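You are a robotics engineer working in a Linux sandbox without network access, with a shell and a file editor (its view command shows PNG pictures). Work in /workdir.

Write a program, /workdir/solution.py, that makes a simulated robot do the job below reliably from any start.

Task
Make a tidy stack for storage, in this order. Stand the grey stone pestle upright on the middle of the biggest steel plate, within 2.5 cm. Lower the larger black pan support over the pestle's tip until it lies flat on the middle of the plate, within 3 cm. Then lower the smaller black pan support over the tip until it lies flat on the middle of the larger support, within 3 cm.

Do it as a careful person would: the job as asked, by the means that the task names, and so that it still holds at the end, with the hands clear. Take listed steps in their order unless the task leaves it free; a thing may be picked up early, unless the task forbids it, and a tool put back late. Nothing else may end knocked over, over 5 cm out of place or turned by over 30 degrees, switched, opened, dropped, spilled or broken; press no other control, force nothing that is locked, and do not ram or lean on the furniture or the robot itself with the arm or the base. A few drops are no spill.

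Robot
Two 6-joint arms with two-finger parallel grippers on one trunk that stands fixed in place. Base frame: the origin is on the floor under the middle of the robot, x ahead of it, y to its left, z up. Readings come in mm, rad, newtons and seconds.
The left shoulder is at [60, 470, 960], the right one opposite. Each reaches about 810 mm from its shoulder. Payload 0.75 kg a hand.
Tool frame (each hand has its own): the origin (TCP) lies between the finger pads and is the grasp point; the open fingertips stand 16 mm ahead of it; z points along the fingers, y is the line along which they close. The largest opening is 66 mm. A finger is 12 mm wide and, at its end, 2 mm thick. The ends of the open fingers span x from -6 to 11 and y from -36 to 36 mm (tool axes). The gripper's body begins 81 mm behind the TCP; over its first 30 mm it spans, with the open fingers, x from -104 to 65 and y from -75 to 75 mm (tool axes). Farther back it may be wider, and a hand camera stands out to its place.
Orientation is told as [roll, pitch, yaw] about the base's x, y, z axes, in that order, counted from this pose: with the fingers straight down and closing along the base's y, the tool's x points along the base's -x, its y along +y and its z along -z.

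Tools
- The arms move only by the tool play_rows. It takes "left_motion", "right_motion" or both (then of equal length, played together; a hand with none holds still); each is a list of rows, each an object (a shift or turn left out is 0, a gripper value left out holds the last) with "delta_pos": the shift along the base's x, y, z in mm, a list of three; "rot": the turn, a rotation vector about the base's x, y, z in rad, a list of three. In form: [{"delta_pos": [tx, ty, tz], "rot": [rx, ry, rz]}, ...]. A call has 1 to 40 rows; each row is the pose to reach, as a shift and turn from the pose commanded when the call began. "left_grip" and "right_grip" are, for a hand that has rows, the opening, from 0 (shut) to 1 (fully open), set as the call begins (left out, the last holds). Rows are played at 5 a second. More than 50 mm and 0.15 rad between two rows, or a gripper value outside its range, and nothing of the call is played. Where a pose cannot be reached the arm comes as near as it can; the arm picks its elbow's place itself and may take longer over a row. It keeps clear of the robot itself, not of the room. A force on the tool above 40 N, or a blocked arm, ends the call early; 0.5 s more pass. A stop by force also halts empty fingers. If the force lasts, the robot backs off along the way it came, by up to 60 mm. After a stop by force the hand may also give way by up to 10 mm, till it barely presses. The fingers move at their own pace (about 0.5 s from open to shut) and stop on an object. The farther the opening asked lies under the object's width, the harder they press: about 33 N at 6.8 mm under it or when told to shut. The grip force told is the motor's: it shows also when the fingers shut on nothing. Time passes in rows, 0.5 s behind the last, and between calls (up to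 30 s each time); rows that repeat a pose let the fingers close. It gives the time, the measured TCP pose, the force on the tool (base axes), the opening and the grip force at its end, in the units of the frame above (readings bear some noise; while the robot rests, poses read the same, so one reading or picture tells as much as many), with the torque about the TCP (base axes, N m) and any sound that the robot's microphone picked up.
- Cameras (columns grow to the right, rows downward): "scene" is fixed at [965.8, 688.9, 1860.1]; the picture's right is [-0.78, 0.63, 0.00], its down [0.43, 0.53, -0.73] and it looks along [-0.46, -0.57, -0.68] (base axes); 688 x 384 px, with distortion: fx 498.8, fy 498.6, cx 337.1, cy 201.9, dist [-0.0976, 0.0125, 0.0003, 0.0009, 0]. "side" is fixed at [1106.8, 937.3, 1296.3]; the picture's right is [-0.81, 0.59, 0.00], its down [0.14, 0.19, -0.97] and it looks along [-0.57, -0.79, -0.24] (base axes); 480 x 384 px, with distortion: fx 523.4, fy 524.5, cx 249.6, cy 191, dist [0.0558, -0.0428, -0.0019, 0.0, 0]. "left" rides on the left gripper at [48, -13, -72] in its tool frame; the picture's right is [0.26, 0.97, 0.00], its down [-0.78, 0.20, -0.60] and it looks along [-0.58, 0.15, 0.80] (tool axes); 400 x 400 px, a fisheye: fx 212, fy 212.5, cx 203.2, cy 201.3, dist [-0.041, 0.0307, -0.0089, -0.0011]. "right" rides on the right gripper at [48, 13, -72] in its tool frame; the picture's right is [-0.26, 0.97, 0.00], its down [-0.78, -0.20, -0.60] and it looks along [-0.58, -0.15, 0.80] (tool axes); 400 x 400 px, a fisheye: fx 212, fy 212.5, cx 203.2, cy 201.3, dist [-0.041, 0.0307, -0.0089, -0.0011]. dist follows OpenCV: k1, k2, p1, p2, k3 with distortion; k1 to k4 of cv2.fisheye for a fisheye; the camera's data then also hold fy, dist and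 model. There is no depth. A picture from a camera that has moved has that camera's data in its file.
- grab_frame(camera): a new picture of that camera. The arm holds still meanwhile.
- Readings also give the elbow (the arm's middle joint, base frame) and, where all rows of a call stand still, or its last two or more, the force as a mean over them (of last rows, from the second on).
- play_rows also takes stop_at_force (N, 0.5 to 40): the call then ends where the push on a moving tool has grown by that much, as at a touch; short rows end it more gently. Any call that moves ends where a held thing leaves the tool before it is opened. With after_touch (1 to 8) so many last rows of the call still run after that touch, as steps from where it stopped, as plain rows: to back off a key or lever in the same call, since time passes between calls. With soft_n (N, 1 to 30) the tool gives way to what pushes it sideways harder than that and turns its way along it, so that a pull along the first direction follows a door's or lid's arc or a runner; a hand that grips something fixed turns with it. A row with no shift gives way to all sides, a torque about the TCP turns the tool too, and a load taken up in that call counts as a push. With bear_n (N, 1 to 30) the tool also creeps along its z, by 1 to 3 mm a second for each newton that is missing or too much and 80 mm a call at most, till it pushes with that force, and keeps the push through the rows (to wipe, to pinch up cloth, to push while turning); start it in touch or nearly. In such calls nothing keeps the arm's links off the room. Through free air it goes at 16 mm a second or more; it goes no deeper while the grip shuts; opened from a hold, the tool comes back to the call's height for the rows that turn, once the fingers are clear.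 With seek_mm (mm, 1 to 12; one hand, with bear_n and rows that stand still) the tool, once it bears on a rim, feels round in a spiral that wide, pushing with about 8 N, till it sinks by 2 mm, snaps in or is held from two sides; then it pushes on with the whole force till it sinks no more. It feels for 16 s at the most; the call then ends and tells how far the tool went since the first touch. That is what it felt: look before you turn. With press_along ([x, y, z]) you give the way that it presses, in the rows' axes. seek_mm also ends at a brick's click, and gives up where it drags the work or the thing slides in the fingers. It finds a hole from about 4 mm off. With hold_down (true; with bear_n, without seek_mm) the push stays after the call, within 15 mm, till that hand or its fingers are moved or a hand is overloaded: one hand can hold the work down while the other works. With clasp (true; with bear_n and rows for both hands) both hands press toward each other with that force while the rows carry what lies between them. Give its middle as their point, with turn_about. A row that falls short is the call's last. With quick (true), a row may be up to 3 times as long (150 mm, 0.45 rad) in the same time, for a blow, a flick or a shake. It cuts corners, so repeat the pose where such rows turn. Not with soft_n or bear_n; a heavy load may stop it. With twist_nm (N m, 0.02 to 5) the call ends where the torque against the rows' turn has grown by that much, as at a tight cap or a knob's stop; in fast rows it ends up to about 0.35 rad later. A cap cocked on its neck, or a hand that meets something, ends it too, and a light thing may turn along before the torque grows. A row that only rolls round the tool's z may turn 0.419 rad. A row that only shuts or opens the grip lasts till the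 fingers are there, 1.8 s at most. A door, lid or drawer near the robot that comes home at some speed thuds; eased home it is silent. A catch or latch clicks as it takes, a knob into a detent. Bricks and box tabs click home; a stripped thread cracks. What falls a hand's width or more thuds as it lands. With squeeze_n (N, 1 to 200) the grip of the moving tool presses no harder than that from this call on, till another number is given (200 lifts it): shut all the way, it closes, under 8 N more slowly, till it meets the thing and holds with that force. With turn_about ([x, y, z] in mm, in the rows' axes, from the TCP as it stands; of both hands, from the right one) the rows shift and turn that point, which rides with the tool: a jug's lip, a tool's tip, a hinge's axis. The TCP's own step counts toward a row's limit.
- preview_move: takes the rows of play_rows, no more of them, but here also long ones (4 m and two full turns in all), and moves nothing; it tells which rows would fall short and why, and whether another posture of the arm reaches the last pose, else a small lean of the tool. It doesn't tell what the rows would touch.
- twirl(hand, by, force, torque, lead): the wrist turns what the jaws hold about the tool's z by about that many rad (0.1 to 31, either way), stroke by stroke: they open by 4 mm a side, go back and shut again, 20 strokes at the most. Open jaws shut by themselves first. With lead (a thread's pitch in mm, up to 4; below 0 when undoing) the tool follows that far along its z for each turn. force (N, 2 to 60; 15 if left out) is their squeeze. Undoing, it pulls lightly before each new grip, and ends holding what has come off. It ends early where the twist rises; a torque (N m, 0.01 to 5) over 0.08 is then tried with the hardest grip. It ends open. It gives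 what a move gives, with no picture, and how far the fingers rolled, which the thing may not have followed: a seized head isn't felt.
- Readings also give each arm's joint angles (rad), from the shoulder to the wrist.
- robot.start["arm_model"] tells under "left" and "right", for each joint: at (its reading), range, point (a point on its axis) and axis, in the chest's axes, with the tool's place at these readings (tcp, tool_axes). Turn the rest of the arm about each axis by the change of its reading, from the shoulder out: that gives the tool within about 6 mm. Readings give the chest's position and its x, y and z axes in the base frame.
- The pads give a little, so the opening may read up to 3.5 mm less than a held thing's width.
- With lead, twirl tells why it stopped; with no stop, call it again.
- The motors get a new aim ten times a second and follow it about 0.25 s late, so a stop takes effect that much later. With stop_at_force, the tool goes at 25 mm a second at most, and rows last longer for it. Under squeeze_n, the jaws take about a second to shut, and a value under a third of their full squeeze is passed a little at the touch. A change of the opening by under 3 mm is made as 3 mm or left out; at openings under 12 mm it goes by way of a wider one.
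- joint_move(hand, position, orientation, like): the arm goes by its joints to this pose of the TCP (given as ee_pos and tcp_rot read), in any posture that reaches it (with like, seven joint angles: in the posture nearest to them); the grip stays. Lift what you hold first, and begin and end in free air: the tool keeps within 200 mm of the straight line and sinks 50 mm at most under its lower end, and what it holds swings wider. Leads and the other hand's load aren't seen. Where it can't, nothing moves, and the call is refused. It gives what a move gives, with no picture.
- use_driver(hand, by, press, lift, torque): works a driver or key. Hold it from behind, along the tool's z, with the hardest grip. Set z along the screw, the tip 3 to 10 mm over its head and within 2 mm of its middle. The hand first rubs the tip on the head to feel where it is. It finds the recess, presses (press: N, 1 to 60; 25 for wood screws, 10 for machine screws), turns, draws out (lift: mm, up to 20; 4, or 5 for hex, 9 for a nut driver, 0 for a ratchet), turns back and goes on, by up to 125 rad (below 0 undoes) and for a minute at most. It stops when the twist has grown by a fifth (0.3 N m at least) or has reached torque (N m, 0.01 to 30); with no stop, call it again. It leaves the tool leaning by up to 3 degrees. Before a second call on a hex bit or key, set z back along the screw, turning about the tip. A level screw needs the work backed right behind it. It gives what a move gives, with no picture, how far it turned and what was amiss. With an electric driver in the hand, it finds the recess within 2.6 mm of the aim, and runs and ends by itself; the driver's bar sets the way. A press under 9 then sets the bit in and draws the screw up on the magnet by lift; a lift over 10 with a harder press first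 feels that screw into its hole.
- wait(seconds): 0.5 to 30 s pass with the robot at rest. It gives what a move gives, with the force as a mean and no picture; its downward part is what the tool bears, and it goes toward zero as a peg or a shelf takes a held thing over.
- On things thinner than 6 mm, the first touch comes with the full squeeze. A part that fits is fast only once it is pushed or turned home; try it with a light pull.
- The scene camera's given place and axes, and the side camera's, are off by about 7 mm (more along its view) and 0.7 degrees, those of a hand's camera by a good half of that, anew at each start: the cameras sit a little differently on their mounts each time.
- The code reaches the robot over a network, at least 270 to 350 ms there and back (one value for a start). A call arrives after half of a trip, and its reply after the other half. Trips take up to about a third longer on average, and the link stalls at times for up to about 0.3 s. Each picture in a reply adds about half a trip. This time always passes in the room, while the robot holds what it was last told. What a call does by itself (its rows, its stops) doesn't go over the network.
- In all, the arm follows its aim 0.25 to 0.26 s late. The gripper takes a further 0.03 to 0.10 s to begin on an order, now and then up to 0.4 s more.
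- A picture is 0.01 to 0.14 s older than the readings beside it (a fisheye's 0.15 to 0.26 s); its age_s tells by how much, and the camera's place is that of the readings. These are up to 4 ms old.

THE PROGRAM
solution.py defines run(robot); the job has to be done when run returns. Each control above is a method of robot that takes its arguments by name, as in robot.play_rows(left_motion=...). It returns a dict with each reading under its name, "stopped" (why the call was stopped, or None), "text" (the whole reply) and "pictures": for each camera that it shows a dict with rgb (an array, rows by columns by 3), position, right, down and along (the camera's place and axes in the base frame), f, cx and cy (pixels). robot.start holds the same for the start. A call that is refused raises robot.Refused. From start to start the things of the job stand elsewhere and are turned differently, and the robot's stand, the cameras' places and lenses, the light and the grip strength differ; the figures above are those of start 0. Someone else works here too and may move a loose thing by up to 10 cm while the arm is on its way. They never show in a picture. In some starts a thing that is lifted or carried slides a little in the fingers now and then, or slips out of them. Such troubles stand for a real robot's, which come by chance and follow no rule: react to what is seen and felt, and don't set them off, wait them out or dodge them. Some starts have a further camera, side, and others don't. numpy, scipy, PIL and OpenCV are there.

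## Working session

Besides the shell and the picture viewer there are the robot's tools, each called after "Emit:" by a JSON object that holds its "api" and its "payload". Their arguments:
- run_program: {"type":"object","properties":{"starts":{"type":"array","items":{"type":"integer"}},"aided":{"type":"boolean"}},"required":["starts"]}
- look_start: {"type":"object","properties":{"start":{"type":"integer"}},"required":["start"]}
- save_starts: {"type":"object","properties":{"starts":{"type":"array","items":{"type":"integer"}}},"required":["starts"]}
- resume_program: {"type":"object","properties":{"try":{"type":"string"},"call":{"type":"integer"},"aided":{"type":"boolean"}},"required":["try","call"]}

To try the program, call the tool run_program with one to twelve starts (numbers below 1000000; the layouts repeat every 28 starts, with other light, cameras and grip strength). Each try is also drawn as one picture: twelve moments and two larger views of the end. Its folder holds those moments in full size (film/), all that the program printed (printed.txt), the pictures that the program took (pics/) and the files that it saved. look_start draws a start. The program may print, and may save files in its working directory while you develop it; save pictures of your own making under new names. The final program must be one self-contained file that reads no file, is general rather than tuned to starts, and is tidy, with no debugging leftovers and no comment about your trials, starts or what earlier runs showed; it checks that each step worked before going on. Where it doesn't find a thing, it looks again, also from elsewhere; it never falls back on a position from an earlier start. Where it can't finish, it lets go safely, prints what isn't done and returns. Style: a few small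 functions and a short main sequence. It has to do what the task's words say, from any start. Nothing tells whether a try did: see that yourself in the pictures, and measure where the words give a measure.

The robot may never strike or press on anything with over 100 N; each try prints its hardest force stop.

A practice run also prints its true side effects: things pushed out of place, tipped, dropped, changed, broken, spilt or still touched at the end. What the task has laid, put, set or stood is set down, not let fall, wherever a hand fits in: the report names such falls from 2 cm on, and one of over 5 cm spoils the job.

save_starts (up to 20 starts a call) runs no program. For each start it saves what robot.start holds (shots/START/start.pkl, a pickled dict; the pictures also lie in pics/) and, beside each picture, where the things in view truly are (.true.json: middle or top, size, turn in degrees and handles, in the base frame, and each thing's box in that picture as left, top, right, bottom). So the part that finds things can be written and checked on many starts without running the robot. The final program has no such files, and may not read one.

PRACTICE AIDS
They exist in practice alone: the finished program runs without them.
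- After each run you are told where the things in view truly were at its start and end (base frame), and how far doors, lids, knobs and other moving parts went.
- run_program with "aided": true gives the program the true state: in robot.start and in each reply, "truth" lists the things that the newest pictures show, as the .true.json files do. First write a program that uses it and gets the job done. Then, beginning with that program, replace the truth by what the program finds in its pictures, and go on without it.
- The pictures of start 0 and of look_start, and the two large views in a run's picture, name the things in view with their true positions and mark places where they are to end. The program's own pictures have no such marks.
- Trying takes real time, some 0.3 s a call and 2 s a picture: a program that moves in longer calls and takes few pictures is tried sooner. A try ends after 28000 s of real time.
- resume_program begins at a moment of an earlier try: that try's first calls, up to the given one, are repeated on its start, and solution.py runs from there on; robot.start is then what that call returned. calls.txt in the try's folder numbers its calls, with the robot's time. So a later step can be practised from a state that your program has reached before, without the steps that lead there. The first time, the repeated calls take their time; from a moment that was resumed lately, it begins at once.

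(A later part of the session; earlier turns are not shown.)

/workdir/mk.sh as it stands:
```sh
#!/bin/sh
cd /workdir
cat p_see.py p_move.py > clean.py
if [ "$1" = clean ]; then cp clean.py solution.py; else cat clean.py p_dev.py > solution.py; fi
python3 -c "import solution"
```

Emit:
{"api": "run_program", "payload": {"starts": [70008,70009,70010,70011,70012,70013,70014,70015,70016,70017,70018,70019]}}

```text
start 70008: the program ran to its end; ended at 311 s after 150 calls; force stops 0; side effects: none; picture: runs/026_start70008/film.png
truly, at the start (base frame, mm): stone pestle middle [379.0, 30.0, 936.0], turned 172.0 degrees; steel dinner plate middle [570.0, 10.0, 872.0], turned 90.0 degrees; middle pan support middle [439.0, -338.0, 878.0], turned -14.0 degrees; near pan support middle [430.0, 378.0, 878.0], turned -133.0 degrees; fourth top prep drawer middle [440.0, 165.0, 717.0], slid to 0.0 (shut 0.0, open 290.0); sweet lime half middle [635.0, 205.0, 878.0], turned -90.0 degrees; fifth top prep drawer middle [440.0, -305.0, 717.0], slid to 0.0 (shut 0.0, open 290.0)
truly, at the end (base frame, mm): stone pestle middle [567.0, 14.0, 940.0], turned 147.0 degrees; steel dinner plate middle [570.0, 10.0, 872.0], turned 90.0 degrees; middle pan support middle [569.0, 11.0, 882.0], turned 69.0 degrees; near pan support middle [569.0, 17.0, 914.0], turned -65.0 degrees; mustard seed tumbler middle [600.0, -390.0, 895.0], turned -90.0 degrees; sweet lime half middle [635.0, 205.0, 878.0], turned -90.0 degrees; sweet lime half middle [645.0, 270.0, 878.0], turned -90.0 degrees; spice box lid middle [700.0, -230.0, 932.0], turned -90.0 degrees; fruit plate middle [660.0, 235.0, 869.0], turned -90.0 degrees
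truly, parts that move: fourth top prep drawer slides from 0 (shut) to 290 (open) mm: 0 at the start, 0 to 0 on the way, 0 at the end; fifth top prep drawer slides from 0 (shut) to 290 (open) mm: 0 at the start, 0 to 0 on the way, 0 at the end; coconut scraper crank turns from 0 (shut) to 360 (open) degrees: 0 at the start, 0 to 0 on the way, 0 at the end
The stack is complete.

start 70009: the program ran to its end; ended at 323 s after 148 calls; force stops 0; side effects: none; picture: runs/026_start70009/film.png
truly, at the start (base frame, mm): stone pestle middle [337.0, 77.0, 936.0], turned -167.0 degrees; steel dinner plate middle [570.0, 10.0, 872.0], turned 90.0 degrees; middle pan support middle [456.0, -386.0, 878.0], turned 4.0 degrees; near pan support middle [402.0, 323.0, 878.0], turned 96.0 degrees; fourth top prep drawer middle [440.0, 165.0, 717.0], slid to 0.0 (shut 0.0, open 290.0); sweet lime half middle [635.0, 205.0, 878.0], turned -90.0 degrees
truly, at the end (base frame, mm): stone pestle middle [571.0, 8.0, 940.0], turned 169.0 degrees; steel dinner plate middle [570.0, 10.0, 872.0], turned 90.0 degrees; middle pan support middle [572.0, 4.0, 882.0], turned 71.0 degrees; near pan support middle [575.0, 11.0, 914.0], turned 26.0 degrees; mustard seed tumbler middle [600.0, -390.0, 895.0], turned -90.0 degrees; sweet lime half middle [635.0, 205.0, 878.0], turned -90.0 degrees; sweet lime half middle [645.0, 270.0, 878.0], turned -90.0 degrees; fifth top prep drawer middle [440.0, -305.0, 717.0], slid to 0.0 (shut 0.0, open 290.0); fruit plate middle [660.0, 235.0, 869.0], turned -90.0 degrees; spice box lid middle [700.0, -230.0, 932.0], turned -90.0 degrees; stone mortar middle [650.0, 490.0, 903.0], turned -90.0 degrees
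truly, parts that move: fourth top prep drawer slides from 0 (shut) to 290 (open) mm: 0 at the start, 0 to 0 on the way, 0 at the end; fifth top prep drawer slides from 0 (shut) to 290 (open) mm: 0 at the start, 0 to 0 on the way, 0 at the end; coconut scraper crank turns from 0 (shut) to 360 (open) degrees: 0 at the start, 0 to 0 on the way, 0 at the end; fifth middle prep drawer slides from 0 (shut) to 290 (open) mm: 0 at the start, 0 to 0 on the way, 0 at the end; third top prep drawer slides from 0 (shut) to 290 (open) mm: 0 at the start, 0 to 0 on the way, 0 at the end; fourth middle prep drawer slides from 0 (shut) to 290 (open) mm: 0 at the start, 0 to 0 on the way, 0 at the end
The stack is complete.

start 70010: the program ran to its end; ended at 313 s after 151 calls; force stops 0; side effects: none; picture: runs/026_start70010/film.png
truly, at the start (base frame, mm): stone pestle middle [328.0, 75.0, 936.0], turned -126.0 degrees; steel dinner plate middle [570.0, 60.0, 872.0], turned 90.0 degrees; middle pan support middle [403.0, -276.0, 878.0], turned -62.0 degrees; near pan support middle [396.0, 367.0, 878.0], turned -124.0 degrees; fourth top prep drawer middle [440.0, 215.0, 717.0], slid to 0.0 (shut 0.0, open 290.0); fifth top prep drawer middle [440.0, -255.0, 717.0], slid to 0.0 (shut 0.0, open 290.0); sweet lime half middle [635.0, 255.0, 878.0], turned -90.0 degrees; mustard seed tumbler middle [600.0, -340.0, 895.0], turned -90.0 degrees
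truly, at the end (base frame, mm): stone pestle middle [567.0, 60.0, 940.0], turned -135.0 degrees; steel dinner plate middle [570.0, 60.0, 872.0], turned 90.0 degrees; middle pan support middle [569.0, 59.0, 882.0], turned -16.0 degrees; near pan support middle [567.0, 62.0, 914.0], turned -56.0 degrees; mustard seed tumbler middle [600.0, -340.0, 895.0], turned -90.0 degrees; sweet lime half middle [635.0, 255.0, 878.0], turned -90.0 degrees; sweet lime half middle [645.0, 320.0, 878.0], turned -90.0 degrees; fruit plate middle [660.0, 285.0, 869.0], turned -90.0 degrees; fifth top prep drawer middle [440.0, -255.0, 717.0], slid to 0.0 (shut 0.0, open 290.0)
truly, parts that move: fourth top prep drawer slides from 0 (shut) to 290 (open) mm: 0 at the start, 0 to 0 on the way, 0 at the end; fifth top prep drawer slides from 0 (shut) to 290 (open) mm: 0 at the start, 0 to 0 on the way, 0 at the end; coconut scraper crank turns from 0 (shut) to 360 (open) degrees: 0 at the start, 0 to 0 on the way, 0 at the end; fifth middle prep drawer slides from 0 (shut) to 290 (open) mm: 0 at the start, 0 to 0 on the way, 0 at the end
The stack is complete.

start 70011: the program ran to its end; ended at 326 s after 161 calls; force stops 0; side effects: none; picture: runs/026_start70011/film.png
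truly, at the start (base frame, mm): stone pestle middle [371.0, 52.0, 936.0], turned -102.0 degrees; steel dinner plate middle [570.0, 10.0, 872.0], turned 90.0 degrees; middle pan support middle [403.0, -309.0, 878.0], turned 159.0 degrees; near pan support middle [441.0, 327.0, 878.0], turned -30.0 degrees; fourth top prep drawer middle [440.0, 165.0, 717.0], slid to 0.0 (shut 0.0, open 290.0); fifth top prep drawer middle [440.0, -305.0, 717.0], slid to 0.0 (shut 0.0, open 290.0); mustard seed tumbler middle [600.0, -390.0, 895.0], turned -90.0 degrees; sweet lime half middle [635.0, 205.0, 878.0], turned -90.0 degrees; spice box lid middle [700.0, -230.0, 932.0], turned -90.0 degrees
truly, at the end (base frame, mm): stone pestle middle [568.0, 6.0, 940.0], turned -126.0 degrees; steel dinner plate middle [570.0, 10.0, 872.0], turned 90.0 degrees; middle pan support middle [567.0, 10.0, 882.0], turned -111.0 degrees; near pan support middle [573.0, 12.0, 914.0], turned -65.0 degrees; mustard seed tumbler middle [600.0, -390.0, 895.0], turned -90.0 degrees; sweet lime half middle [635.0, 205.0, 878.0], turned -90.0 degrees; sweet lime half middle [645.0, 270.0, 878.0], turned -90.0 degrees; fruit plate middle [660.0, 235.0, 869.0], turned -90.0 degrees; stone mortar middle [650.0, 490.0, 903.0], turned -90.0 degrees; spice box lid middle [700.0, -230.0, 932.0], turned -90.0 degrees; sweet lime half middle [700.0, 230.0, 878.0], turned -90.0 degrees
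truly, parts that move: fourth top prep drawer slides from 0 (shut) to 290 (open) mm: 0 at the start, 0 to 0 on the way, 0 at the end; fifth top prep drawer slides from 0 (shut) to 290 (open) mm: 0 at the start, 0 to 0 on the way, 0 at the end; coconut scraper crank turns from 0 (shut) to 360 (open) degrees: 0 at the start, 0 to 0 on the way, 0 at the end; third top prep drawer slides from 0 (shut) to 290 (open) mm: 0 at the start, 0 to 0 on the way, 0 at the end; fourth middle prep drawer slides from 0 (shut) to 290 (open) mm: 0 at the start, 0 to 0 on the way, 0 at the end
The stack is complete.

start 70012: the program ran to its end; ended at 319 s after 151 calls; force stops 0; side effects: none; picture: runs/026_start70012/film.png
truly, at the start (base frame, mm): stone pestle middle [388.0, 225.0, 936.0], turned -84.0 degrees; steel dinner plate middle [570.0, 60.0, 872.0], turned 90.0 degrees; middle pan support middle [396.0, -302.0, 878.0], turned 91.0 degrees; near pan support middle [433.0, 353.0, 878.0], turned -95.0 degrees; fourth top prep drawer middle [440.0, 215.0, 717.0], slid to 0.0 (shut 0.0, open 290.0); fifth top prep drawer middle [440.0, -255.0, 717.0], slid to 0.0 (shut 0.0, open 290.0); sweet lime half middle [635.0, 255.0, 878.0], turned -90.0 degrees; mustard seed tumbler middle [600.0, -340.0, 895.0], turned -90.0 degrees
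truly, at the end (base frame, mm): stone pestle middle [568.0, 63.0, 940.0], turned -94.0 degrees; steel dinner plate middle [570.0, 60.0, 872.0], turned 90.0 degrees; middle pan support middle [570.0, 60.0, 882.0], turned 170.0 degrees; near pan support middle [570.0, 67.0, 914.0], turned -139.0 degrees; mustard seed tumbler middle [600.0, -340.0, 895.0], turned -90.0 degrees; sweet lime half middle [635.0, 255.0, 878.0], turned -90.0 degrees; sweet lime half middle [645.0, 320.0, 878.0], turned -90.0 degrees; fruit plate middle [660.0, 285.0, 869.0], turned -90.0 degrees; spice box lid middle [700.0, -180.0, 932.0], turned -90.0 degrees
truly, parts that move: fourth top prep drawer slides from 0 (shut) to 290 (open) mm: 0 at the start, 0 to 0 on the way, 0 at the end; fifth top prep drawer slides from 0 (shut) to 290 (open) mm: 0 at the start, 0 to 0 on the way, 0 at the end; coconut scraper crank turns from 0 (shut) to 360 (open) degrees: 0 at the start, 0 to 0 on the way, 0 at the end; fifth middle prep drawer slides from 0 (shut) to 290 (open) mm: 0 at the start, 0 to 0 on the way, 0 at the end
The stack is complete.

start 70013: the program ran to its end; ended at 315 s after 146 calls; force stops 0; side effects: none; picture: runs/026_start70013/film.png
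truly, at the start (base frame, mm): stone pestle middle [506.0, 197.0, 936.0], turned 14.0 degrees; steel dinner plate middle [570.0, 10.0, 872.0], turned 90.0 degrees; middle pan support middle [408.0, -276.0, 878.0], turned 107.0 degrees; near pan support middle [433.0, 348.0, 878.0], turned 82.0 degrees; third top prep drawer middle [440.0, 635.0, 717.0], slid to 0.0 (shut 0.0, open 290.0); fifth top prep drawer middle [440.0, -305.0, 717.0], slid to 0.0 (shut 0.0, open 290.0)
truly, at the end (base frame, mm): stone pestle middle [568.0, 8.0, 940.0], turned -11.0 degrees; steel dinner plate middle [570.0, 10.0, 872.0], turned 90.0 degrees; middle pan support middle [568.0, 7.0, 882.0], turned 160.0 degrees; near pan support middle [570.0, 12.0, 914.0], turned 26.0 degrees; mustard seed tumbler middle [600.0, -390.0, 895.0], turned -90.0 degrees; sweet lime half middle [635.0, 205.0, 878.0], turned -90.0 degrees; sweet lime half middle [645.0, 270.0, 878.0], turned -90.0 degrees; spice box lid middle [700.0, -230.0, 932.0], turned -90.0 degrees; fruit plate middle [660.0, 235.0, 869.0], turned -90.0 degrees
truly, parts that move: third top prep drawer slides from 0 (shut) to 290 (open) mm: 0 at the start, 0 to 0 on the way, 0 at the end; fifth top prep drawer slides from 0 (shut) to 290 (open) mm: 0 at the start, 0 to 0 on the way, 0 at the end; fourth top prep drawer slides from 0 (shut) to 290 (open) mm: 0 at the start, 0 to 0 on the way, 0 at the end; coconut scraper crank turns from 0 (shut) to 360 (open) degrees: 0 at the start, 0 to 0 on the way, 0 at the end; fifth middle prep drawer slides from 0 (shut) to 290 (open) mm: 0 at the start, 0 to 0 on the way, 0 at the end; fourth middle prep drawer slides from 0 (shut) to 290 (open) mm: 0 at the start, 0 to 0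 on the way, 0 at the end
The stack is complete.

start 70014: the program ran to its end; ended at 323 s after 147 calls; force stops 0; side effects: none; picture: runs/026_start70014/film.png
truly, at the start (base frame, mm): stone pestle middle [345.0, 104.0, 936.0], turned -30.0 degrees; steel dinner plate middle [570.0, 10.0, 872.0], turned 90.0 degrees; middle pan support middle [407.0, -393.0, 878.0], turned 6.0 degrees; near pan support middle [392.0, 369.0, 878.0], turned -81.0 degrees; fourth top prep drawer middle [440.0, 165.0, 717.0], slid to 0.0 (shut 0.0, open 290.0); sweet lime half middle [635.0, 205.0, 878.0], turned -90.0 degrees; mustard seed tumbler middle [600.0, -390.0, 895.0], turned -90.0 degrees
truly, at the end (base frame, mm): stone pestle middle [568.0, 10.0, 940.0], turned -55.0 degrees; steel dinner plate middle [570.0, 10.0, 872.0], turned 90.0 degrees; middle pan support middle [569.0, 9.0, 882.0], turned 71.0 degrees; near pan support middle [567.0, 13.0, 914.0], turned -150.0 degrees; mustard seed tumbler middle [600.0, -390.0, 895.0], turned -90.0 degrees; sweet lime half middle [635.0, 205.0, 878.0], turned -90.0 degrees; sweet lime half middle [645.0, 270.0, 878.0], turned -90.0 degrees; spice box lid middle [700.0, -230.0, 932.0], turned -90.0 degrees; fruit plate middle [660.0, 235.0, 869.0], turned -90.0 degrees
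truly, parts that move: fourth top prep drawer slides from 0 (shut) to 290 (open) mm: 0 at the start, 0 to 0 on the way, 0 at the end; fifth top prep drawer slides from 0 (shut) to 290 (open) mm: 0 at the start, 0 to 0 on the way, 0 at the end; coconut scraper crank turns from 0 (shut) to 360 (open) degrees: 0 at the start, 0 to 0 on the way, 0 at the end; third top prep drawer slides from 0 (shut) to 290 (open) mm: 0 at the start, 0 to 0 on the way, 0 at the end
The stack is complete.

start 70015: the program ran to its end; ended at 331 s after 160 calls; force stops 0; side effects: none; picture: runs/026_start70015/film.png
truly, at the start (base frame, mm): stone pestle middle [387.0, 133.0, 936.0], turned -41.0 degrees; steel dinner plate middle [570.0, 10.0, 872.0], turned 90.0 degrees; middle pan support middle [424.0, -374.0, 878.0], turned 89.0 degrees; near pan support middle [435.0, 374.0, 878.0], turned 4.0 degrees; large dough ball middle [647.0, 728.0, 876.0]; third top prep drawer middle [440.0, 635.0, 717.0], slid to 0.0 (shut 0.0, open 290.0); dough plate middle [670.0, 700.0, 869.0], turned -90.0 degrees; small dough ball middle [687.0, 658.0, 874.0]; stone mortar middle [650.0, 490.0, 903.0], turned -90.0 degrees; fifth top prep drawer middle [440.0, -305.0, 717.0], slid to 0.0 (shut 0.0, open 290.0)
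truly, at the end (base frame, mm): stone pestle middle [571.0, 7.0, 940.0], turned -67.0 degrees; steel dinner plate middle [570.0, 10.0, 872.0], turned 90.0 degrees; middle pan support middle [573.0, 4.0, 882.0], turned 155.0 degrees; near pan support middle [570.0, 8.0, 914.0], turned -65.0 degrees; mustard seed tumbler middle [600.0, -390.0, 895.0], turned -90.0 degrees; sweet lime half middle [635.0, 205.0, 878.0], turned -90.0 degrees; sweet lime half middle [645.0, 270.0, 878.0], turned -90.0 degrees; spice box lid middle [700.0, -230.0, 932.0], turned -90.0 degrees; fruit plate middle [660.0, 235.0, 869.0], turned -90.0 degrees
truly, parts that move: third top prep drawer slides from 0 (shut) to 290 (open) mm: 0 at the start, 0 to 0 on the way, 0 at the end; fifth top prep drawer slides from 0 (shut) to 290 (open) mm: 0 at the start, 0 to 0 on the way, 0 at the end; fourth top prep drawer slides from 0 (shut) to 290 (open) mm: 0 at the start, 0 to 0 on the way, 0 at the end; coconut scraper crank turns from 0 (shut) to 360 (open) degrees: 0 at the start, 0 to 0 on the way, 0 at the end
The stack is complete.

start 70016: the program ran to its end; ended at 315 s after 150 calls; force stops 0; side effects: none; picture: runs/026_start70016/film.png
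truly, at the start (base frame, mm): stone pestle middle [382.0, 122.0, 936.0], turned -140.0 degrees; steel dinner plate middle [570.0, 10.0, 872.0], turned 90.0 degrees; middle pan support middle [450.0, -283.0, 878.0], turned -9.0 degrees; near pan support middle [449.0, 413.0, 878.0], turned 112.0 degrees; fourth top prep drawer middle [440.0, 165.0, 717.0], slid to 0.0 (shut 0.0, open 290.0); sweet lime half middle [635.0, 205.0, 878.0], turned -90.0 degrees
truly, at the end (base frame, mm): stone pestle middle [570.0, 14.0, 940.0], turned -168.0 degrees; steel dinner plate middle [570.0, 10.0, 872.0], turned 90.0 degrees; middle pan support middle [568.0, 12.0, 882.0], turned 70.0 degrees; near pan support middle [569.0, 11.0, 914.0], turned 31.0 degrees; mustard seed tumbler middle [600.0, -390.0, 895.0], turned -90.0 degrees; sweet lime half middle [635.0, 205.0, 878.0], turned -90.0 degrees; sweet lime half middle [645.0, 270.0, 878.0], turned -90.0 degrees; fruit plate middle [660.0, 235.0, 869.0], turned -90.0 degrees
truly, parts that move: fourth top prep drawer slides from 0 (shut) to 290 (open) mm: 0 at the start, 0 to 0 on the way, 0 at the end; fifth top prep drawer slides from 0 (shut) to 290 (open) mm: 0 at the start, 0 to 0 on the way, 0 at the end; coconut scraper crank turns from 0 (shut) to 360 (open) degrees: 0 at the start, 0 to 0 on the way, 0 at the end; fifth middle prep drawer slides from 0 (shut) to 290 (open) mm: 0 at the start, 0 to 0 on the way, 0 at the end
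The stack is complete.

start 70017: the program ran to its end; ended at 436 s after 213 calls; force stops 11, the hardest at 42 N; side effects: pestle tipped; pestle is still touched; picture: runs/026_start70017/film.png
truly, at the start (base frame, mm): stone pestle middle [390.0, 178.0, 936.0], turned 14.0 degrees; steel dinner plate middle [570.0, 60.0, 872.0], turned 90.0 degrees; middle pan support middle [447.0, -246.0, 878.0], turned -13.0 degrees; near pan support middle [430.0, 404.0, 878.0], turned -90.0 degrees; sweet lime half middle [635.0, 255.0, 878.0], turned -90.0 degrees; fourth top prep drawer middle [440.0, 215.0, 717.0], slid to 0.0 (shut 0.0, open 290.0); sweet lime half middle [645.0, 320.0, 878.0], turned -90.0 degrees; fruit plate middle [660.0, 285.0, 869.0], turned -90.0 degrees
truly, at the end (base frame, mm): stone pestle middle [566.0, 51.0, 973.0], turned 25.0 degrees; steel dinner plate middle [569.0, 60.0, 872.0], turned 90.0 degrees; middle pan support middle [565.0, 60.0, 882.0], turned 75.0 degrees; near pan support middle [565.0, 59.0, 914.0], turned -144.0 degrees; sweet lime half middle [635.0, 255.0, 878.0], turned -90.0 degrees; fruit plate middle [660.0, 285.0, 869.0], turned -90.0 degrees; spice box lid middle [700.0, -180.0, 932.0], turned -90.0 degrees; sweet lime half middle [700.0, 280.0, 878.0], turned -90.0 degrees; sweet lime half middle [645.0, 320.0, 878.0], turned -90.0 degrees; round spice box middle [700.0, -180.0, 888.0], turned -90.0 degrees; coconut scraper crank middle [860.0, 173.0, 970.0], turned to 0.0 degrees (shut 0.0, open 360.0); mustard seed tumbler middle [600.0, -340.0, 895.0], turned -90.0 degrees; coffee bean tumbler middle [740.0, 400.0, 898.0], turned -90.0 degrees
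truly, parts that move: fourth top prep drawer slides from 0 (shut) to 290 (open) mm: 0 at the start, 0 to 0 on the way, 0 at the end; fifth top prep drawer slides from 0 (shut) to 290 (open) mm: 0 at the start, 0 to 0 on the way, 0 at the end; coconut scraper crank turns from 0 (shut) to 360 (open) degrees: 0 at the start, 0 to 0 on the way, 0 at the end; third top prep drawer slides from 0 (shut) to 290 (open) mm: 0 at the start, 0 to 0 on the way, 0 at the end
Setback: the pestle hangs too steeply
Setback: stopped in row 5 (left hand): the force on the tool passed its limit at 40 N (the readings are from after the stop); the commanded pose is now the measured one
Setback: stopped in row 4 (left hand): the force on the tool passed its limit at 40 N (the readings are from after the stop); the commanded pose is now the measured one
Setback: stopped in row 5 (left hand): the force on the tool passed its limit at 40 N (the readings are from after the stop); the commanded pose is now the measured one
Setback: stopped in row 4 (left hand): the force on the tool passed its limit at 40 N (the readings are from after the stop); the commanded pose is now the measured one
Setback: stopped in row 4 (left hand): the force on the tool passed its limit at 40 N (the readings are from after the stop); the commanded pose is now the measured one
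Setback: stopped in row 5 (left hand): the force on the tool passed its limit at 40 N (the readings are from after the stop); the commanded pose is now the measured one
Setback: stopped in row 5 (left hand): the force on the tool passed its limit at 40 N (the readings are from after the stop); the commanded pose is now the measured one
Setback: stopped in row 5 (left hand): the force on the tool passed its limit at 40 N (the readings are from after the stop); the commanded pose is now the measured one
Setback: stopped in row 5 (left hand): the force on the tool passed its limit at 40 N (the readings are from after the stop); the commanded pose is now the measured one
Setback: stopped in row 5 (left hand): the force on the tool passed its limit at 40 N (the readings are from after the stop); the commanded pose is now the measured one
Setback: stopped in row 5 (left hand): the force on the tool passed its limit at 42 N (the readings are from after the stop); the commanded pose is now the measured one
Not done: pestle

start 70018: the program ran to its end; ended at 353 s after 167 calls; force stops 0; side effects: none; picture: runs/026_start70018/film.png
truly, at the start (base frame, mm): stone pestle middle [445.0, 171.0, 936.0], turned -36.0 degrees; steel dinner plate middle [570.0, -40.0, 872.0], turned 90.0 degrees; middle pan support middle [396.0, -417.0, 878.0], turned -135.0 degrees; near pan support middle [448.0, 351.0, 878.0], turned -72.0 degrees; large dough ball middle [647.0, 678.0, 876.0]; dough plate middle [670.0, 650.0, 869.0], turned -90.0 degrees; small dough ball middle [687.0, 608.0, 874.0]; stone mortar middle [650.0, 440.0, 903.0], turned -90.0 degrees; rolling pin middle [750.0, 785.0, 879.0], turned -90.0 degrees
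truly, at the end (base frame, mm): stone pestle middle [574.0, -43.0, 940.0], turned -66.0 degrees; steel dinner plate middle [570.0, -40.0, 872.0], turned 90.0 degrees; middle pan support middle [573.0, -42.0, 882.0], turned 146.0 degrees; near pan support middle [573.0, -39.0, 914.0], turned -165.0 degrees; mustard seed tumbler middle [600.0, -440.0, 895.0], turned -90.0 degrees; sweet lime half middle [645.0, 220.0, 878.0], turned -90.0 degrees; sweet lime half middle [635.0, 155.0, 878.0], turned -90.0 degrees; fruit plate middle [660.0, 185.0, 869.0], turned -90.0 degrees; spice box lid middle [700.0, -280.0, 932.0], turned -90.0 degrees; stone mortar middle [650.0, 440.0, 903.0], turned -90.0 degrees
truly, parts that move: fifth top prep drawer slides from 0 (shut) to 290 (open) mm: 0 at the start, 0 to 0 on the way, 0 at the end; coconut scraper crank turns from 0 (shut) to 360 (open) degrees: 0 at the start, 0 to 0 on the way, 0 at the end
Setback: stopped in row 12 (right hand): the held thing left the tool; the commanded pose is now the measured one
The stack is complete.

start 70019: the program ran to its end; ended at 149 s after 82 calls; force stops 11, the hardest at 57 N; side effects: pestle is still touched; picture: runs/026_start70019/film.png
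truly, at the start (base frame, mm): stone pestle middle [326.0, 209.0, 936.0], turned -144.0 degrees; steel dinner plate middle [570.0, -40.0, 872.0], turned 90.0 degrees; middle pan support middle [402.0, -344.0, 878.0], turned -64.0 degrees; near pan support middle [450.0, 250.0, 878.0], turned 90.0 degrees; fourth top prep drawer middle [440.0, 115.0, 717.0], slid to 0.0 (shut 0.0, open 290.0); sweet lime half middle [635.0, 155.0, 878.0], turned -90.0 degrees
truly, at the end (base frame, mm): stone pestle middle [517.0, 23.0, 958.0], turned -180.0 degrees; steel dinner plate middle [570.0, -40.0, 872.0], turned 90.0 degrees; middle pan support middle [402.0, -344.0, 878.0], turned -64.0 degrees; near pan support middle [450.0, 250.0, 878.0], turned 90.0 degrees; sweet lime half middle [635.0, 155.0, 878.0], turned -90.0 degrees; fruit plate middle [660.0, 185.0, 869.0], turned -90.0 degrees; sweet lime half middle [645.0, 220.0, 878.0], turned -90.0 degrees; sweet lime half middle [700.0, 180.0, 878.0], turned -90.0 degrees; coconut scraper crank middle [860.0, 73.0, 970.0], turned to 0.0 degrees (shut 0.0, open 360.0); spice box lid middle [700.0, -280.0, 932.0], turned -90.0 degrees; round spice box middle [700.0, -280.0, 888.0], turned -90.0 degrees; coffee bean tumbler middle [740.0, 300.0, 898.0], turned -90.0 degrees; mustard seed tumbler middle [600.0, -440.0, 895.0], turned -90.0 degrees
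truly, parts that move: fourth top prep drawer slides from 0 (shut) to 290 (open) mm: 0 at the start, 0 to 0 on the way, 0 at the end; fifth top prep drawer slides from 0 (shut) to 290 (open) mm: 0 at the start, 0 to 0 on the way, 0 at the end; coconut scraper crank turns from 0 (shut) to 360 (open) degrees: 0 at the start, 0 to 0 on the way, 0 at the end
Setback: stopped in row 2 (left hand): the force on the tool passed its limit at 40 N (the readings are from after the stop); the commanded pose is now the measured one
Setback: stopped in row 6 (left hand): the force on the tool passed its limit at 40 N (the readings are from after the stop); the commanded pose is now the measured one
Setback: stopped in row 6 (left hand): the force on the tool passed its limit at 40 N (the readings are from after the stop); the commanded pose is now the measured one
Setback: stopped in row 6 (left hand): the force on the tool passed its limit at 40 N (the readings are from after the stop); the commanded pose is now the measured one
Setback: stopped in row 5 (left hand): the force on the tool passed its limit at 40 N (the readings are from after the stop); the commanded pose is now the measured one
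Setback: stopped in row 4 (left hand): the force on the tool passed its limit at 47 N (the readings are from after the stop); the commanded pose is now the measured one
Setback: the left hand did not get where it should
Setback: the left hand did not get where it should
Setback: the left hand did not get where it should
Setback: stopped in row 6 (left hand): the force on the tool passed its limit at 40 N (the readings are from after the stop); the commanded pose is now the measured one
Setback: stopped in row 6 (left hand): the force on the tool passed its limit at 40 N (the readings are from after the stop); the commanded pose is now the measured one
Setback: stopped in row 5 (left hand): the force on the tool passed its limit at 49 N (the readings are from after the stop); the commanded pose is now the measured one
Setback: stopped in row 6 (left hand): the force on the tool passed its limit at 40 N (the readings are from after the stop); the commanded pose is now the measured one
Setback: the left hand did not get where it should
Setback: stopped in row 4 (left hand): the force on the tool passed its limit at 57 N (the readings are from after the stop); the commanded pose is now the measured one
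Not done: pestle, larger support, smaller support
```

View /workdir/runs/026_start70017/film.png

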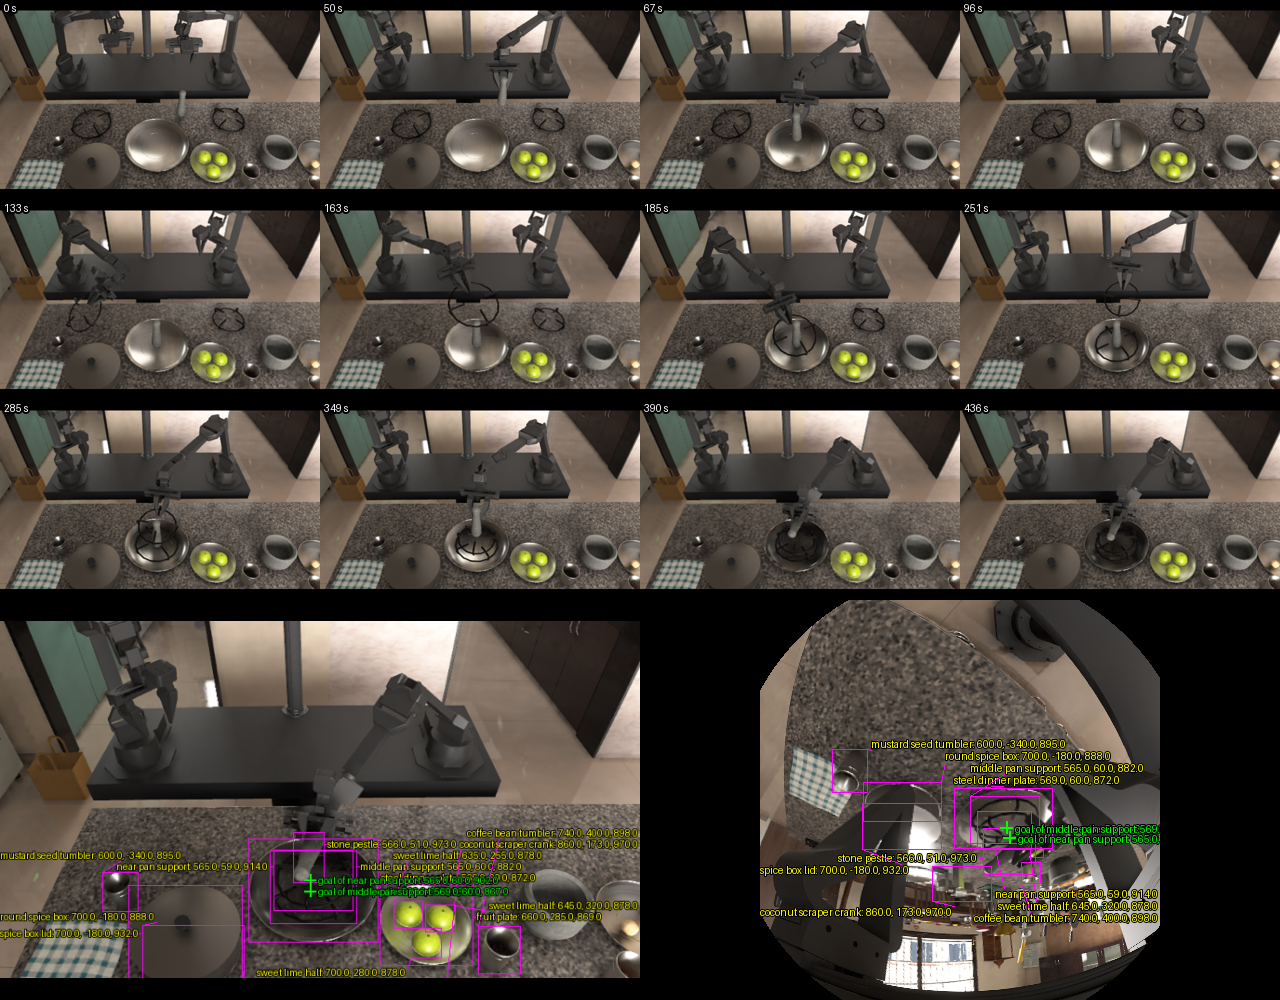

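View /workdir/runs/026_start70019/film.png

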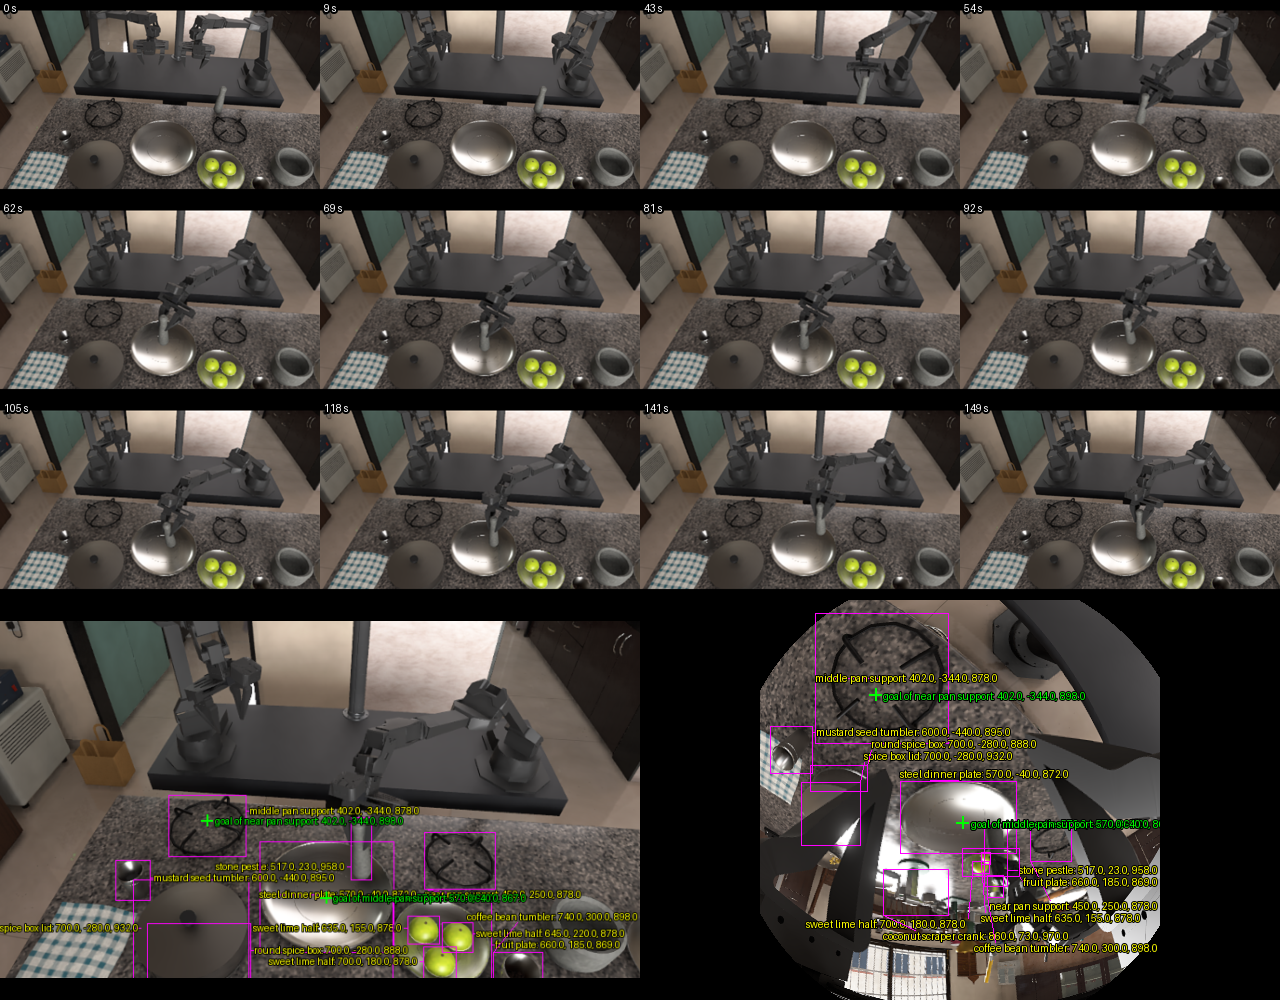

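```bash
cd /workdir && ls runs/026_start70019 && cut -c1-260 runs/026_start70019/calls.txt | sed -n 1,60p; ls runs/026_start70019/pics | head -80; cat replay.py; cat p_dev.py
```

```text
calls.txt
film
film.png
pics
printed.txt
solution.py
1 4.2 s play_rows
2 8.2 s play_rows
3 8.5 s grab_frame
4 9.0 s grab_frame
5 9.4 s grab_frame
6 11.8 s grab_frame
7 13.0 s grab_frame
8 30.0 s play_rows
9 30.3 s grab_frame
10 34.4 s play_rows
11 34.7 s grab_frame
12 37.7 s play_rows
13 37.9 s grab_frame
14 40.3 s play_rows
15 43.1 s play_rows
16 44.7 s play_rows
17 45.0 s grab_frame
18 45.4 s grab_frame
19 46.5 s grab_frame
20 54.1 s play_rows
21 54.4 s grab_frame
22 54.8 s grab_frame
23 56.6 s grab_frame
24 62.5 s play_rows
25 62.8 s grab_frame
26 63.2 s grab_frame
27 64.5 s grab_frame
28 69.2 s play_rows
29 70.6 s play_rows
30 72.0 s play_rows
31 73.4 s play_rows
32 74.8 s play_rows
33 75.1 s grab_frame
34 75.5 s grab_frame
35 76.7 s grab_frame
36 80.8 s play_rows
37 83.0 s play_rows
38 84.8 s play_rows
39 86.8 s play_rows
40 88.7 s play_rows
41 90.5 s play_rows
42 92.4 s play_rows
43 94.2 s play_rows
44 95.8 s play_rows
45 97.0 s play_rows
46 98.6 s play_rows
47 100.0 s play_rows
48 101.2 s play_rows
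49 102.3 s play_rows
50 103.5 s play_rows
51 104.9 s play_rows
52 106.8 s play_rows
53 108.0 s play_rows
54 109.2 s play_rows
55 110.4 s play_rows
56 111.6 s play_rows
57 112.8 s play_rows
58 114.0 s play_rows
59 115.2 s play_rows
60 116.4 s play_rows
000_left.json
000_left.png
000_right.json
000_right.png
000_scene.json
000_scene.png
000_side.json
000_side.png
004_scene.json
004_scene.png
005_left.json
005_left.png
006_right.json
006_right.png
007_left.json
007_left.png
008_right.json
008_right.png
011_left.json
011_left.png
013_left.json
013_left.png
016_left.json
016_left.png
021_scene.json
021_scene.png
022_left.json
022_left.png
023_right.json
023_right.png
026_scene.json
026_scene.png
027_left.json
027_left.png
028_right.json
028_right.png
031_scene.json
031_scene.png
032_left.json
032_left.png
033_right.json
033_right.png
041_scene.json
041_scene.png
042_left.json
042_left.png
043_right.json
043_right.png
import json,glob,cv2,sys,types,importlib,os
import numpy as np
import clean as C
from clean import *
np.set_printoptions(precision=1,suppress=True,linewidth=200)
def pic(run,name):
    p=json.load(open(f'runs/{run}/pics/{name}.json')); p['rgb']=cv2.imread(f'runs/{run}/pics/{name}.png')[...,::-1].copy(); return p
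def nominal(side):
    s=1 if side=='left' else -1
    import pickle
    d=pickle.load(open('shots/0/start.pkl','rb')); T=np.eye(4); T[:3,:3]=Rotation.from_euler('xyz',d[side+'_tcp_rot']).as_matrix()@np.diag([-1,1,-1]); T[:3,3]=d[side+'_ee_pos']
    return inv(T)@View(d['pictures'][side]).pose
NOM={s:nominal(s) for s in('left','right')}
class Robot:
    def __init__(s,run):
        s.run=run; s.names=sorted(os.path.basename(f)[:-4] for f in glob.glob(f'runs/{run}/pics/*.png')); s.names=[n for n in s.names if not n.startswith('000')]
        s.start={'pictures':{h:pic(run,'000_'+h) for h in NOM}}; s.arms=None
        for h in NOM: s.start.update(s.readings(h,s.start['pictures'][h]))
    def readings(s,h,p):
        T=View(p).pose@inv(NOM[h])
        return {h+'_ee_pos':T[:3,3],h+'_tcp_rot':Rotation.from_matrix(T[:3,:3]@np.diag([-1,1,-1])).as_euler('xyz'),h+'_width':66,h+'_grasp_force':0}
    def seek(s,n): s.i=[k for k,m in enumerate(s.names) if int(m[:3])>=n][0]
    def grab_frame(s,camera):
        n=s.names[s.i]; s.i+=1; assert n.endswith(camera),(n,camera); p=pic(s.run,n); s.last=n
        if camera in NOM: s.arms[camera].reply={**s.arms[camera].reply,**s.readings(camera,p)}
        return {'pictures':{camera:p}}
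_fit,_search,_locate,D=C.fit,C.search,C.locate,[0]
def f2(views,shape,guess,*a):
    r=_fit(views,shape,guess,*a)
    if not D[0]: print(f'   fit {getattr(shape,"name","")[:6]} {r[1]:.2f} {r[0][:3,3]} t{slant(r[0]):.0f} moved {between(guess,r[0])}')
    return r
def s2(views,shape,*a):
    D[0]+=1; r=_search(views,shape,*a); D[0]-=1; print(f'   search {shape.name[:6]} {r[1]:.2f} {r[0][:3,3]}'); return r
def l2(view,*a):
    p=view.pose.copy(); r=_locate(view,*a)
    if not D[0]: print(f'  {R.last} locate n={len(r[0])} {between(p,view.pose)} z={view.pose[2,3]-COUNTER:.0f}')
    return r
C.fit,C.search,C.locate=f2,s2,l2
def begin(run):
    global R
    R=Robot(run); D[0]+=1; K=Kitchen(R); R.arms={a.side:a for a in K.arms}; R.seek(1); vs=K.views()
    for t in (PLATE,*ORDER): K.track(t,vs)
    D[0]-=1; print({t.name:p[:2,3] for t,p in K.places.items()}); return R,K


# ======== development logging (not part of the final program) ========
import pickle as _pickle, time as _time, traceback as _tb
np.set_printoptions(suppress=True, linewidth=220, precision=1)
_LOG = []
import builtins as _b
_OUT = []
def print(*a):
    line = ' '.join(map(str, a)); _OUT.append(line)
    if not line.startswith((' ', '[')): _b.print(f'[{_N[0]}]', line[:110])
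_NAMES = {'stone pestle': PESTLE, 'steel dinner plate': PLATE, 'middle pan support': LARGE, 'near pan support': SMALL}
_TRUTH = {}
_N = [0]
def _truth(reply):
    for t in reply.get('truth', None) or []:
        if t['name'] in _NAMES: _TRUTH[_NAMES[t['name']].name] = (t, _N[0])
class _Proxy:
    def __init__(s, r):
        s._r = r; s.start = r.start; s.Refused = r.Refused; _truth(r.start)
    def __getattr__(s, name):
        def call(**kw):
            rep = getattr(s._r, name)(**kw); _N[0] += 1; _truth(rep)
            _LOG.append(('call', _N[0], name, kw, {k: v for k, v in rep.items() if k != 'pictures'}))
            if name == 'play_rows':
                for h in ('left', 'right'):
                    if h + '_motion' in kw:
                        last = kw[h + '_motion'][-1]
                        print(f"[{_N[0]}] t={rep['time_s']} {h} n={len(kw[h+'_motion'])} d={np.array(last['delta_pos'])} r={np.degrees(last['rot'])} -> {rep[h+'_ee_pos']} F={rep[h+'_contact_force']} w={rep[h+'_width']} gf={rep[h+'_grasp_force']} q={np.degrees(rep[h+'_joint angles'])[[0,4,5,6]].round()}",
                              {k: v for k, v in kw.items() if 'motion' not in k} or '', rep['stopped'] or '', 'OUT-OF-REACH' * ('out of reach' in rep['text']),
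                              [l for l in rep['text'].split('\n') if 'sound' in l or 'heard' in l] or '')
            return rep
        return call
_View_init = View.__init__
def _vi(s, picture):
    _View_init(s, picture); s.n = _N[0] + 1e-3 * (len(_LOG) == 0)
View.__init__ = _vi
def _pack(v): return dict(n=v.n, lens=v.lens, pose=v.pose.copy(), clear=v.clear > 0)
_PACKS = {}
def _note(kind, views, shape, guess, res):
    f, r = res[:2]; name = getattr(shape, 'name', 'fingers'); s = ''
    if name in _TRUTH:
        t, n = _TRUTH[name]; hh = t['size'][2] / 2 if t['tilt'] < 3 else {'pestle': 76, 'plate': 12}.get(name, 18.5)
        s = f" | true{t['centre']} tilt {t['tilt']} yaw {t['yaw']} err {carry(f, hh * UP[None])[0] - t['centre']}" + (' (old)' if n != _N[0] else '')
    print(f"      {kind} {name} r={r:.2f} at {f[:3,3]} tilt {np.degrees(f[:2,2])} yaw {bearing(f[:3,0]):.0f}", '' if guess is None else f"moved {between(guess, f)}", s)
    for v in views: _PACKS[id(v), v.n] = _pack(v)
    _LOG.append((kind, _N[0], name, [(id(v), v.n) for v in views], None if guess is None else guess.copy(), f.copy(), r, _TRUTH.get(name)))
_fit, _search, _locate, _depth = fit, search, locate, [0]
def fit(views, shape, guess, *a, **k):
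    res = _fit(views, shape, guess, *a, **k)
    if not _depth[0]: _note('fit', views, shape, guess, res)
    return res
def search(views, shape, *a, **k):
    _depth[0] += 1; res = _search(views, shape, *a, **k); _depth[0] -= 1
    _note('search', views, shape, None, res)
    return res
def locate(view, chart, *a, **k):
    p = view.pose.copy(); res = _locate(view, chart, *a, **k)
    if len(res[0]) or not a[2:] or a[2] == 0: print(f"   [{_N[0]}] locate n={len(res[0])} {between(p, view.pose)} cam z={view.pose[2,3]-COUNTER:.0f}")
    _PACKS[id(view), view.n] = _pack(view); _LOG.append(('locate', _N[0], (id(view), view.n), p, len(res[0]), dict(_TRUTH))); _PACKS['chart'] = chart
    return res
_look = Kitchen.look
def _lk(s, arm):
    v = _look(s, arm); _PACKS[id(v), v.n] = _pack(v); return v
Kitchen.look = _lk
_run = run
def run(robot):
    try:
        _run(_Proxy(robot))
    except Exception:
        _tb.print_exc()
    finally:
        print(' cpu', _time.process_time())
        open('log.txt', 'w').write('\n'.join(_OUT) + '\n')
        _pickle.dump((_LOG, _PACKS), open('log.pkl', 'wb'))
```

```bash
cd /workdir && cp solution.py bak/solution_026.py && cp p_move.py bak/p_move_026.py && ls runs/026_start70017/pics | grep png | tr '\n' ' '; echo; sed -n 130,175p runs/026_start70017/calls.txt | tr '\n' ';'; ./mk.sh
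```

```text
000_left.png 000_right.png 000_scene.png 000_side.png 004_scene.png 005_left.png 006_right.png 007_left.png 008_right.png 011_left.png 013_left.png 017_left.png 022_scene.png 023_left.png 024_right.png 028_scene.png 029_left.png 030_right.png 033_scene.png 034_left.png 035_right.png 041_scene.png 042_left.png 043_right.png 053_scene.png 054_left.png 055_right.png 058_right.png 060_right.png 065_right.png 070_right.png 076_scene.png 077_left.png 078_right.png 081_scene.png 082_left.png 083_right.png 087_scene.png 088_left.png 089_right.png 093_scene.png 094_left.png 095_right.png 098_scene.png 099_left.png 100_right.png 102_scene.png 103_left.png 104_right.png 106_scene.png 107_left.png 108_right.png 117_scene.png 118_left.png 119_right.png 122_left.png 124_left.png 126_left.png 132_scene.png 133_left.png 134_right.png 137_scene.png 138_left.png 139_right.png 142_scene.png 143_left.png 144_right.png 147_scene.png 148_left.png 149_right.png 152_scene.png 153_left.png 154_right.png 156_scene.png 157_left.png 158_right.png 160_scene.png 161_left.png 162_right.png 170_scene.png 171_left.png 172_right.png 174_left.png 177_left.png 180_left.png 186_left.png 191_scene.png 192_left.png 193_right.png 197_scene.png 198_left.png 199_right.png 201_scene.png 202_left.png 203_right.png 
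130 276.0 s play_rows;131 277.2 s play_rows;132 277.6 s grab_frame;133 278.0 s grab_frame;134 279.2 s grab_frame;135 284.5 s play_rows;136 284.8 s grab_frame;137 285.3 s grab_frame;138 286.5 s grab_frame;139 291.1 s play_rows;140 291.4 s grab_frame;141 291.9 s grab_frame;142 293.2 s grab_frame;143 298.4 s play_rows;144 299.6 s play_rows;145 302.2 s play_rows;146 305.1 s play_rows;147 307.3 s play_rows;148 311.9 s play_rows;149 312.2 s grab_frame;150 312.6 s grab_frame;151 314.2 s grab_frame;152 325.0 s play_rows;153 325.3 s grab_frame;154 329.2 s play_rows;155 329.5 s grab_frame;156 333.3 s play_rows;157 334.5 s play_rows;158 334.8 s grab_frame;159 337.0 s play_rows;160 338.2 s play_rows;161 339.4 s play_rows;162 340.8 s play_rows;163 342.0 s play_rows;164 342.4 s grab_frame;165 345.0 s play_rows;166 347.6 s play_rows;167 349.1 s play_rows;168 349.4 s grab_frame;169 349.8 s grab_frame;170 351.4 s grab_frame;171 358.2 s play_rows;172 359.6 s play_rows;173 360.8 s play_rows;174 361.1 s grab_frame;175 361.6 s grab_frame;
```

Emit:
{"api": "run_program", "payload": {"starts": [70019,70017], "aided": true}}

```text
start 70019: the program ran to its end; ended at 386 s after 184 calls; force stops 0; side effects: none; picture: runs/027_start70019/film.png
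truly, at the start (base frame, mm): stone pestle middle [326.0, 209.0, 936.0], turned -144.0 degrees; steel dinner plate middle [570.0, -40.0, 872.0], turned 90.0 degrees; middle pan support middle [402.0, -344.0, 878.0], turned -64.0 degrees; near pan support middle [450.0, 250.0, 878.0], turned 90.0 degrees; fourth top prep drawer middle [440.0, 115.0, 717.0], slid to 0.0 (shut 0.0, open 290.0); sweet lime half middle [635.0, 155.0, 878.0], turned -90.0 degrees
truly, at the end (base frame, mm): stone pestle middle [572.0, -38.0, 940.0], turned 178.0 degrees; steel dinner plate middle [570.0, -40.0, 872.0], turned 90.0 degrees; middle pan support middle [572.0, -34.0, 882.0], turned -29.0 degrees; near pan support middle [567.0, -36.0, 914.0], turned 16.0 degrees; sweet lime half middle [645.0, 220.0, 878.0], turned -90.0 degrees; sweet lime half middle [635.0, 155.0, 878.0], turned -90.0 degrees; mustard seed tumbler middle [600.0, -440.0, 895.0], turned -90.0 degrees; stone mortar middle [650.0, 440.0, 903.0], turned -90.0 degrees; fruit plate middle [660.0, 185.0, 869.0], turned -90.0 degrees; spice box lid middle [700.0, -280.0, 932.0], turned -90.0 degrees
truly, parts that move: fourth top prep drawer slides from 0 (shut) to 290 (open) mm: 0 at the start, 0 to 0 on the way, 0 at the end; fifth top prep drawer slides from 0 (shut) to 290 (open) mm: 0 at the start, 0 to 0 on the way, 0 at the end; coconut scraper crank turns from 0 (shut) to 360 (open) degrees: 0 at the start, 0 to 0 on the way, 0 at the end; fifth middle prep drawer slides from 0 (shut) to 290 (open) mm: 0 at the start, 0 to 0 on the way, 0 at the end; fourth middle prep drawer slides from 0 (shut) to 290 (open) mm: 0 at the start, 0 to 0 on the way, 0 at the end
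[20] Setback: stopped in row 9 (left hand): the held thing left the tool; the commanded pose is now the measured on
[125] Setback: stopped in row 8 (left hand): the held thing left the tool; the commanded pose is now the measured on
[184] The stack is complete.

start 70017: the program ran to its end; ended at 308 s after 141 calls; force stops 0; side effects: none; picture: runs/027_start70017/film.png
truly, at the start (base frame, mm): stone pestle middle [390.0, 178.0, 936.0], turned 14.0 degrees; steel dinner plate middle [570.0, 60.0, 872.0], turned 90.0 degrees; middle pan support middle [447.0, -246.0, 878.0], turned -13.0 degrees; near pan support middle [430.0, 404.0, 878.0], turned -90.0 degrees; sweet lime half middle [635.0, 255.0, 878.0], turned -90.0 degrees; fourth top prep drawer middle [440.0, 215.0, 717.0], slid to 0.0 (shut 0.0, open 290.0); sweet lime half middle [645.0, 320.0, 878.0], turned -90.0 degrees; fruit plate middle [660.0, 285.0, 869.0], turned -90.0 degrees
truly, at the end (base frame, mm): stone pestle middle [568.0, 60.0, 940.0], turned 5.0 degrees; steel dinner plate middle [570.0, 60.0, 872.0], turned 90.0 degrees; middle pan support middle [566.0, 59.0, 882.0], turned 76.0 degrees; near pan support middle [566.0, 64.0, 914.0], turned -144.0 degrees; mustard seed tumbler middle [600.0, -340.0, 895.0], turned -90.0 degrees; sweet lime half middle [635.0, 255.0, 878.0], turned -90.0 degrees; sweet lime half middle [645.0, 320.0, 878.0], turned -90.0 degrees; fruit plate middle [660.0, 285.0, 869.0], turned -90.0 degrees; spice box lid middle [700.0, -180.0, 932.0], turned -90.0 degrees
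truly, parts that move: fourth top prep drawer slides from 0 (shut) to 290 (open) mm: 0 at the start, 0 to 0 on the way, 0 at the end; fifth top prep drawer slides from 0 (shut) to 290 (open) mm: 0 at the start, 0 to 0 on the way, 0 at the end; coconut scraper crank turns from 0 (shut) to 360 (open) degrees: 0 at the start, 0 to 0 on the way, 0 at the end; third top prep drawer slides from 0 (shut) to 290 (open) mm: 0 at the start, 0 to 0 on the way, 0 at the end
[141] The stack is complete.
```

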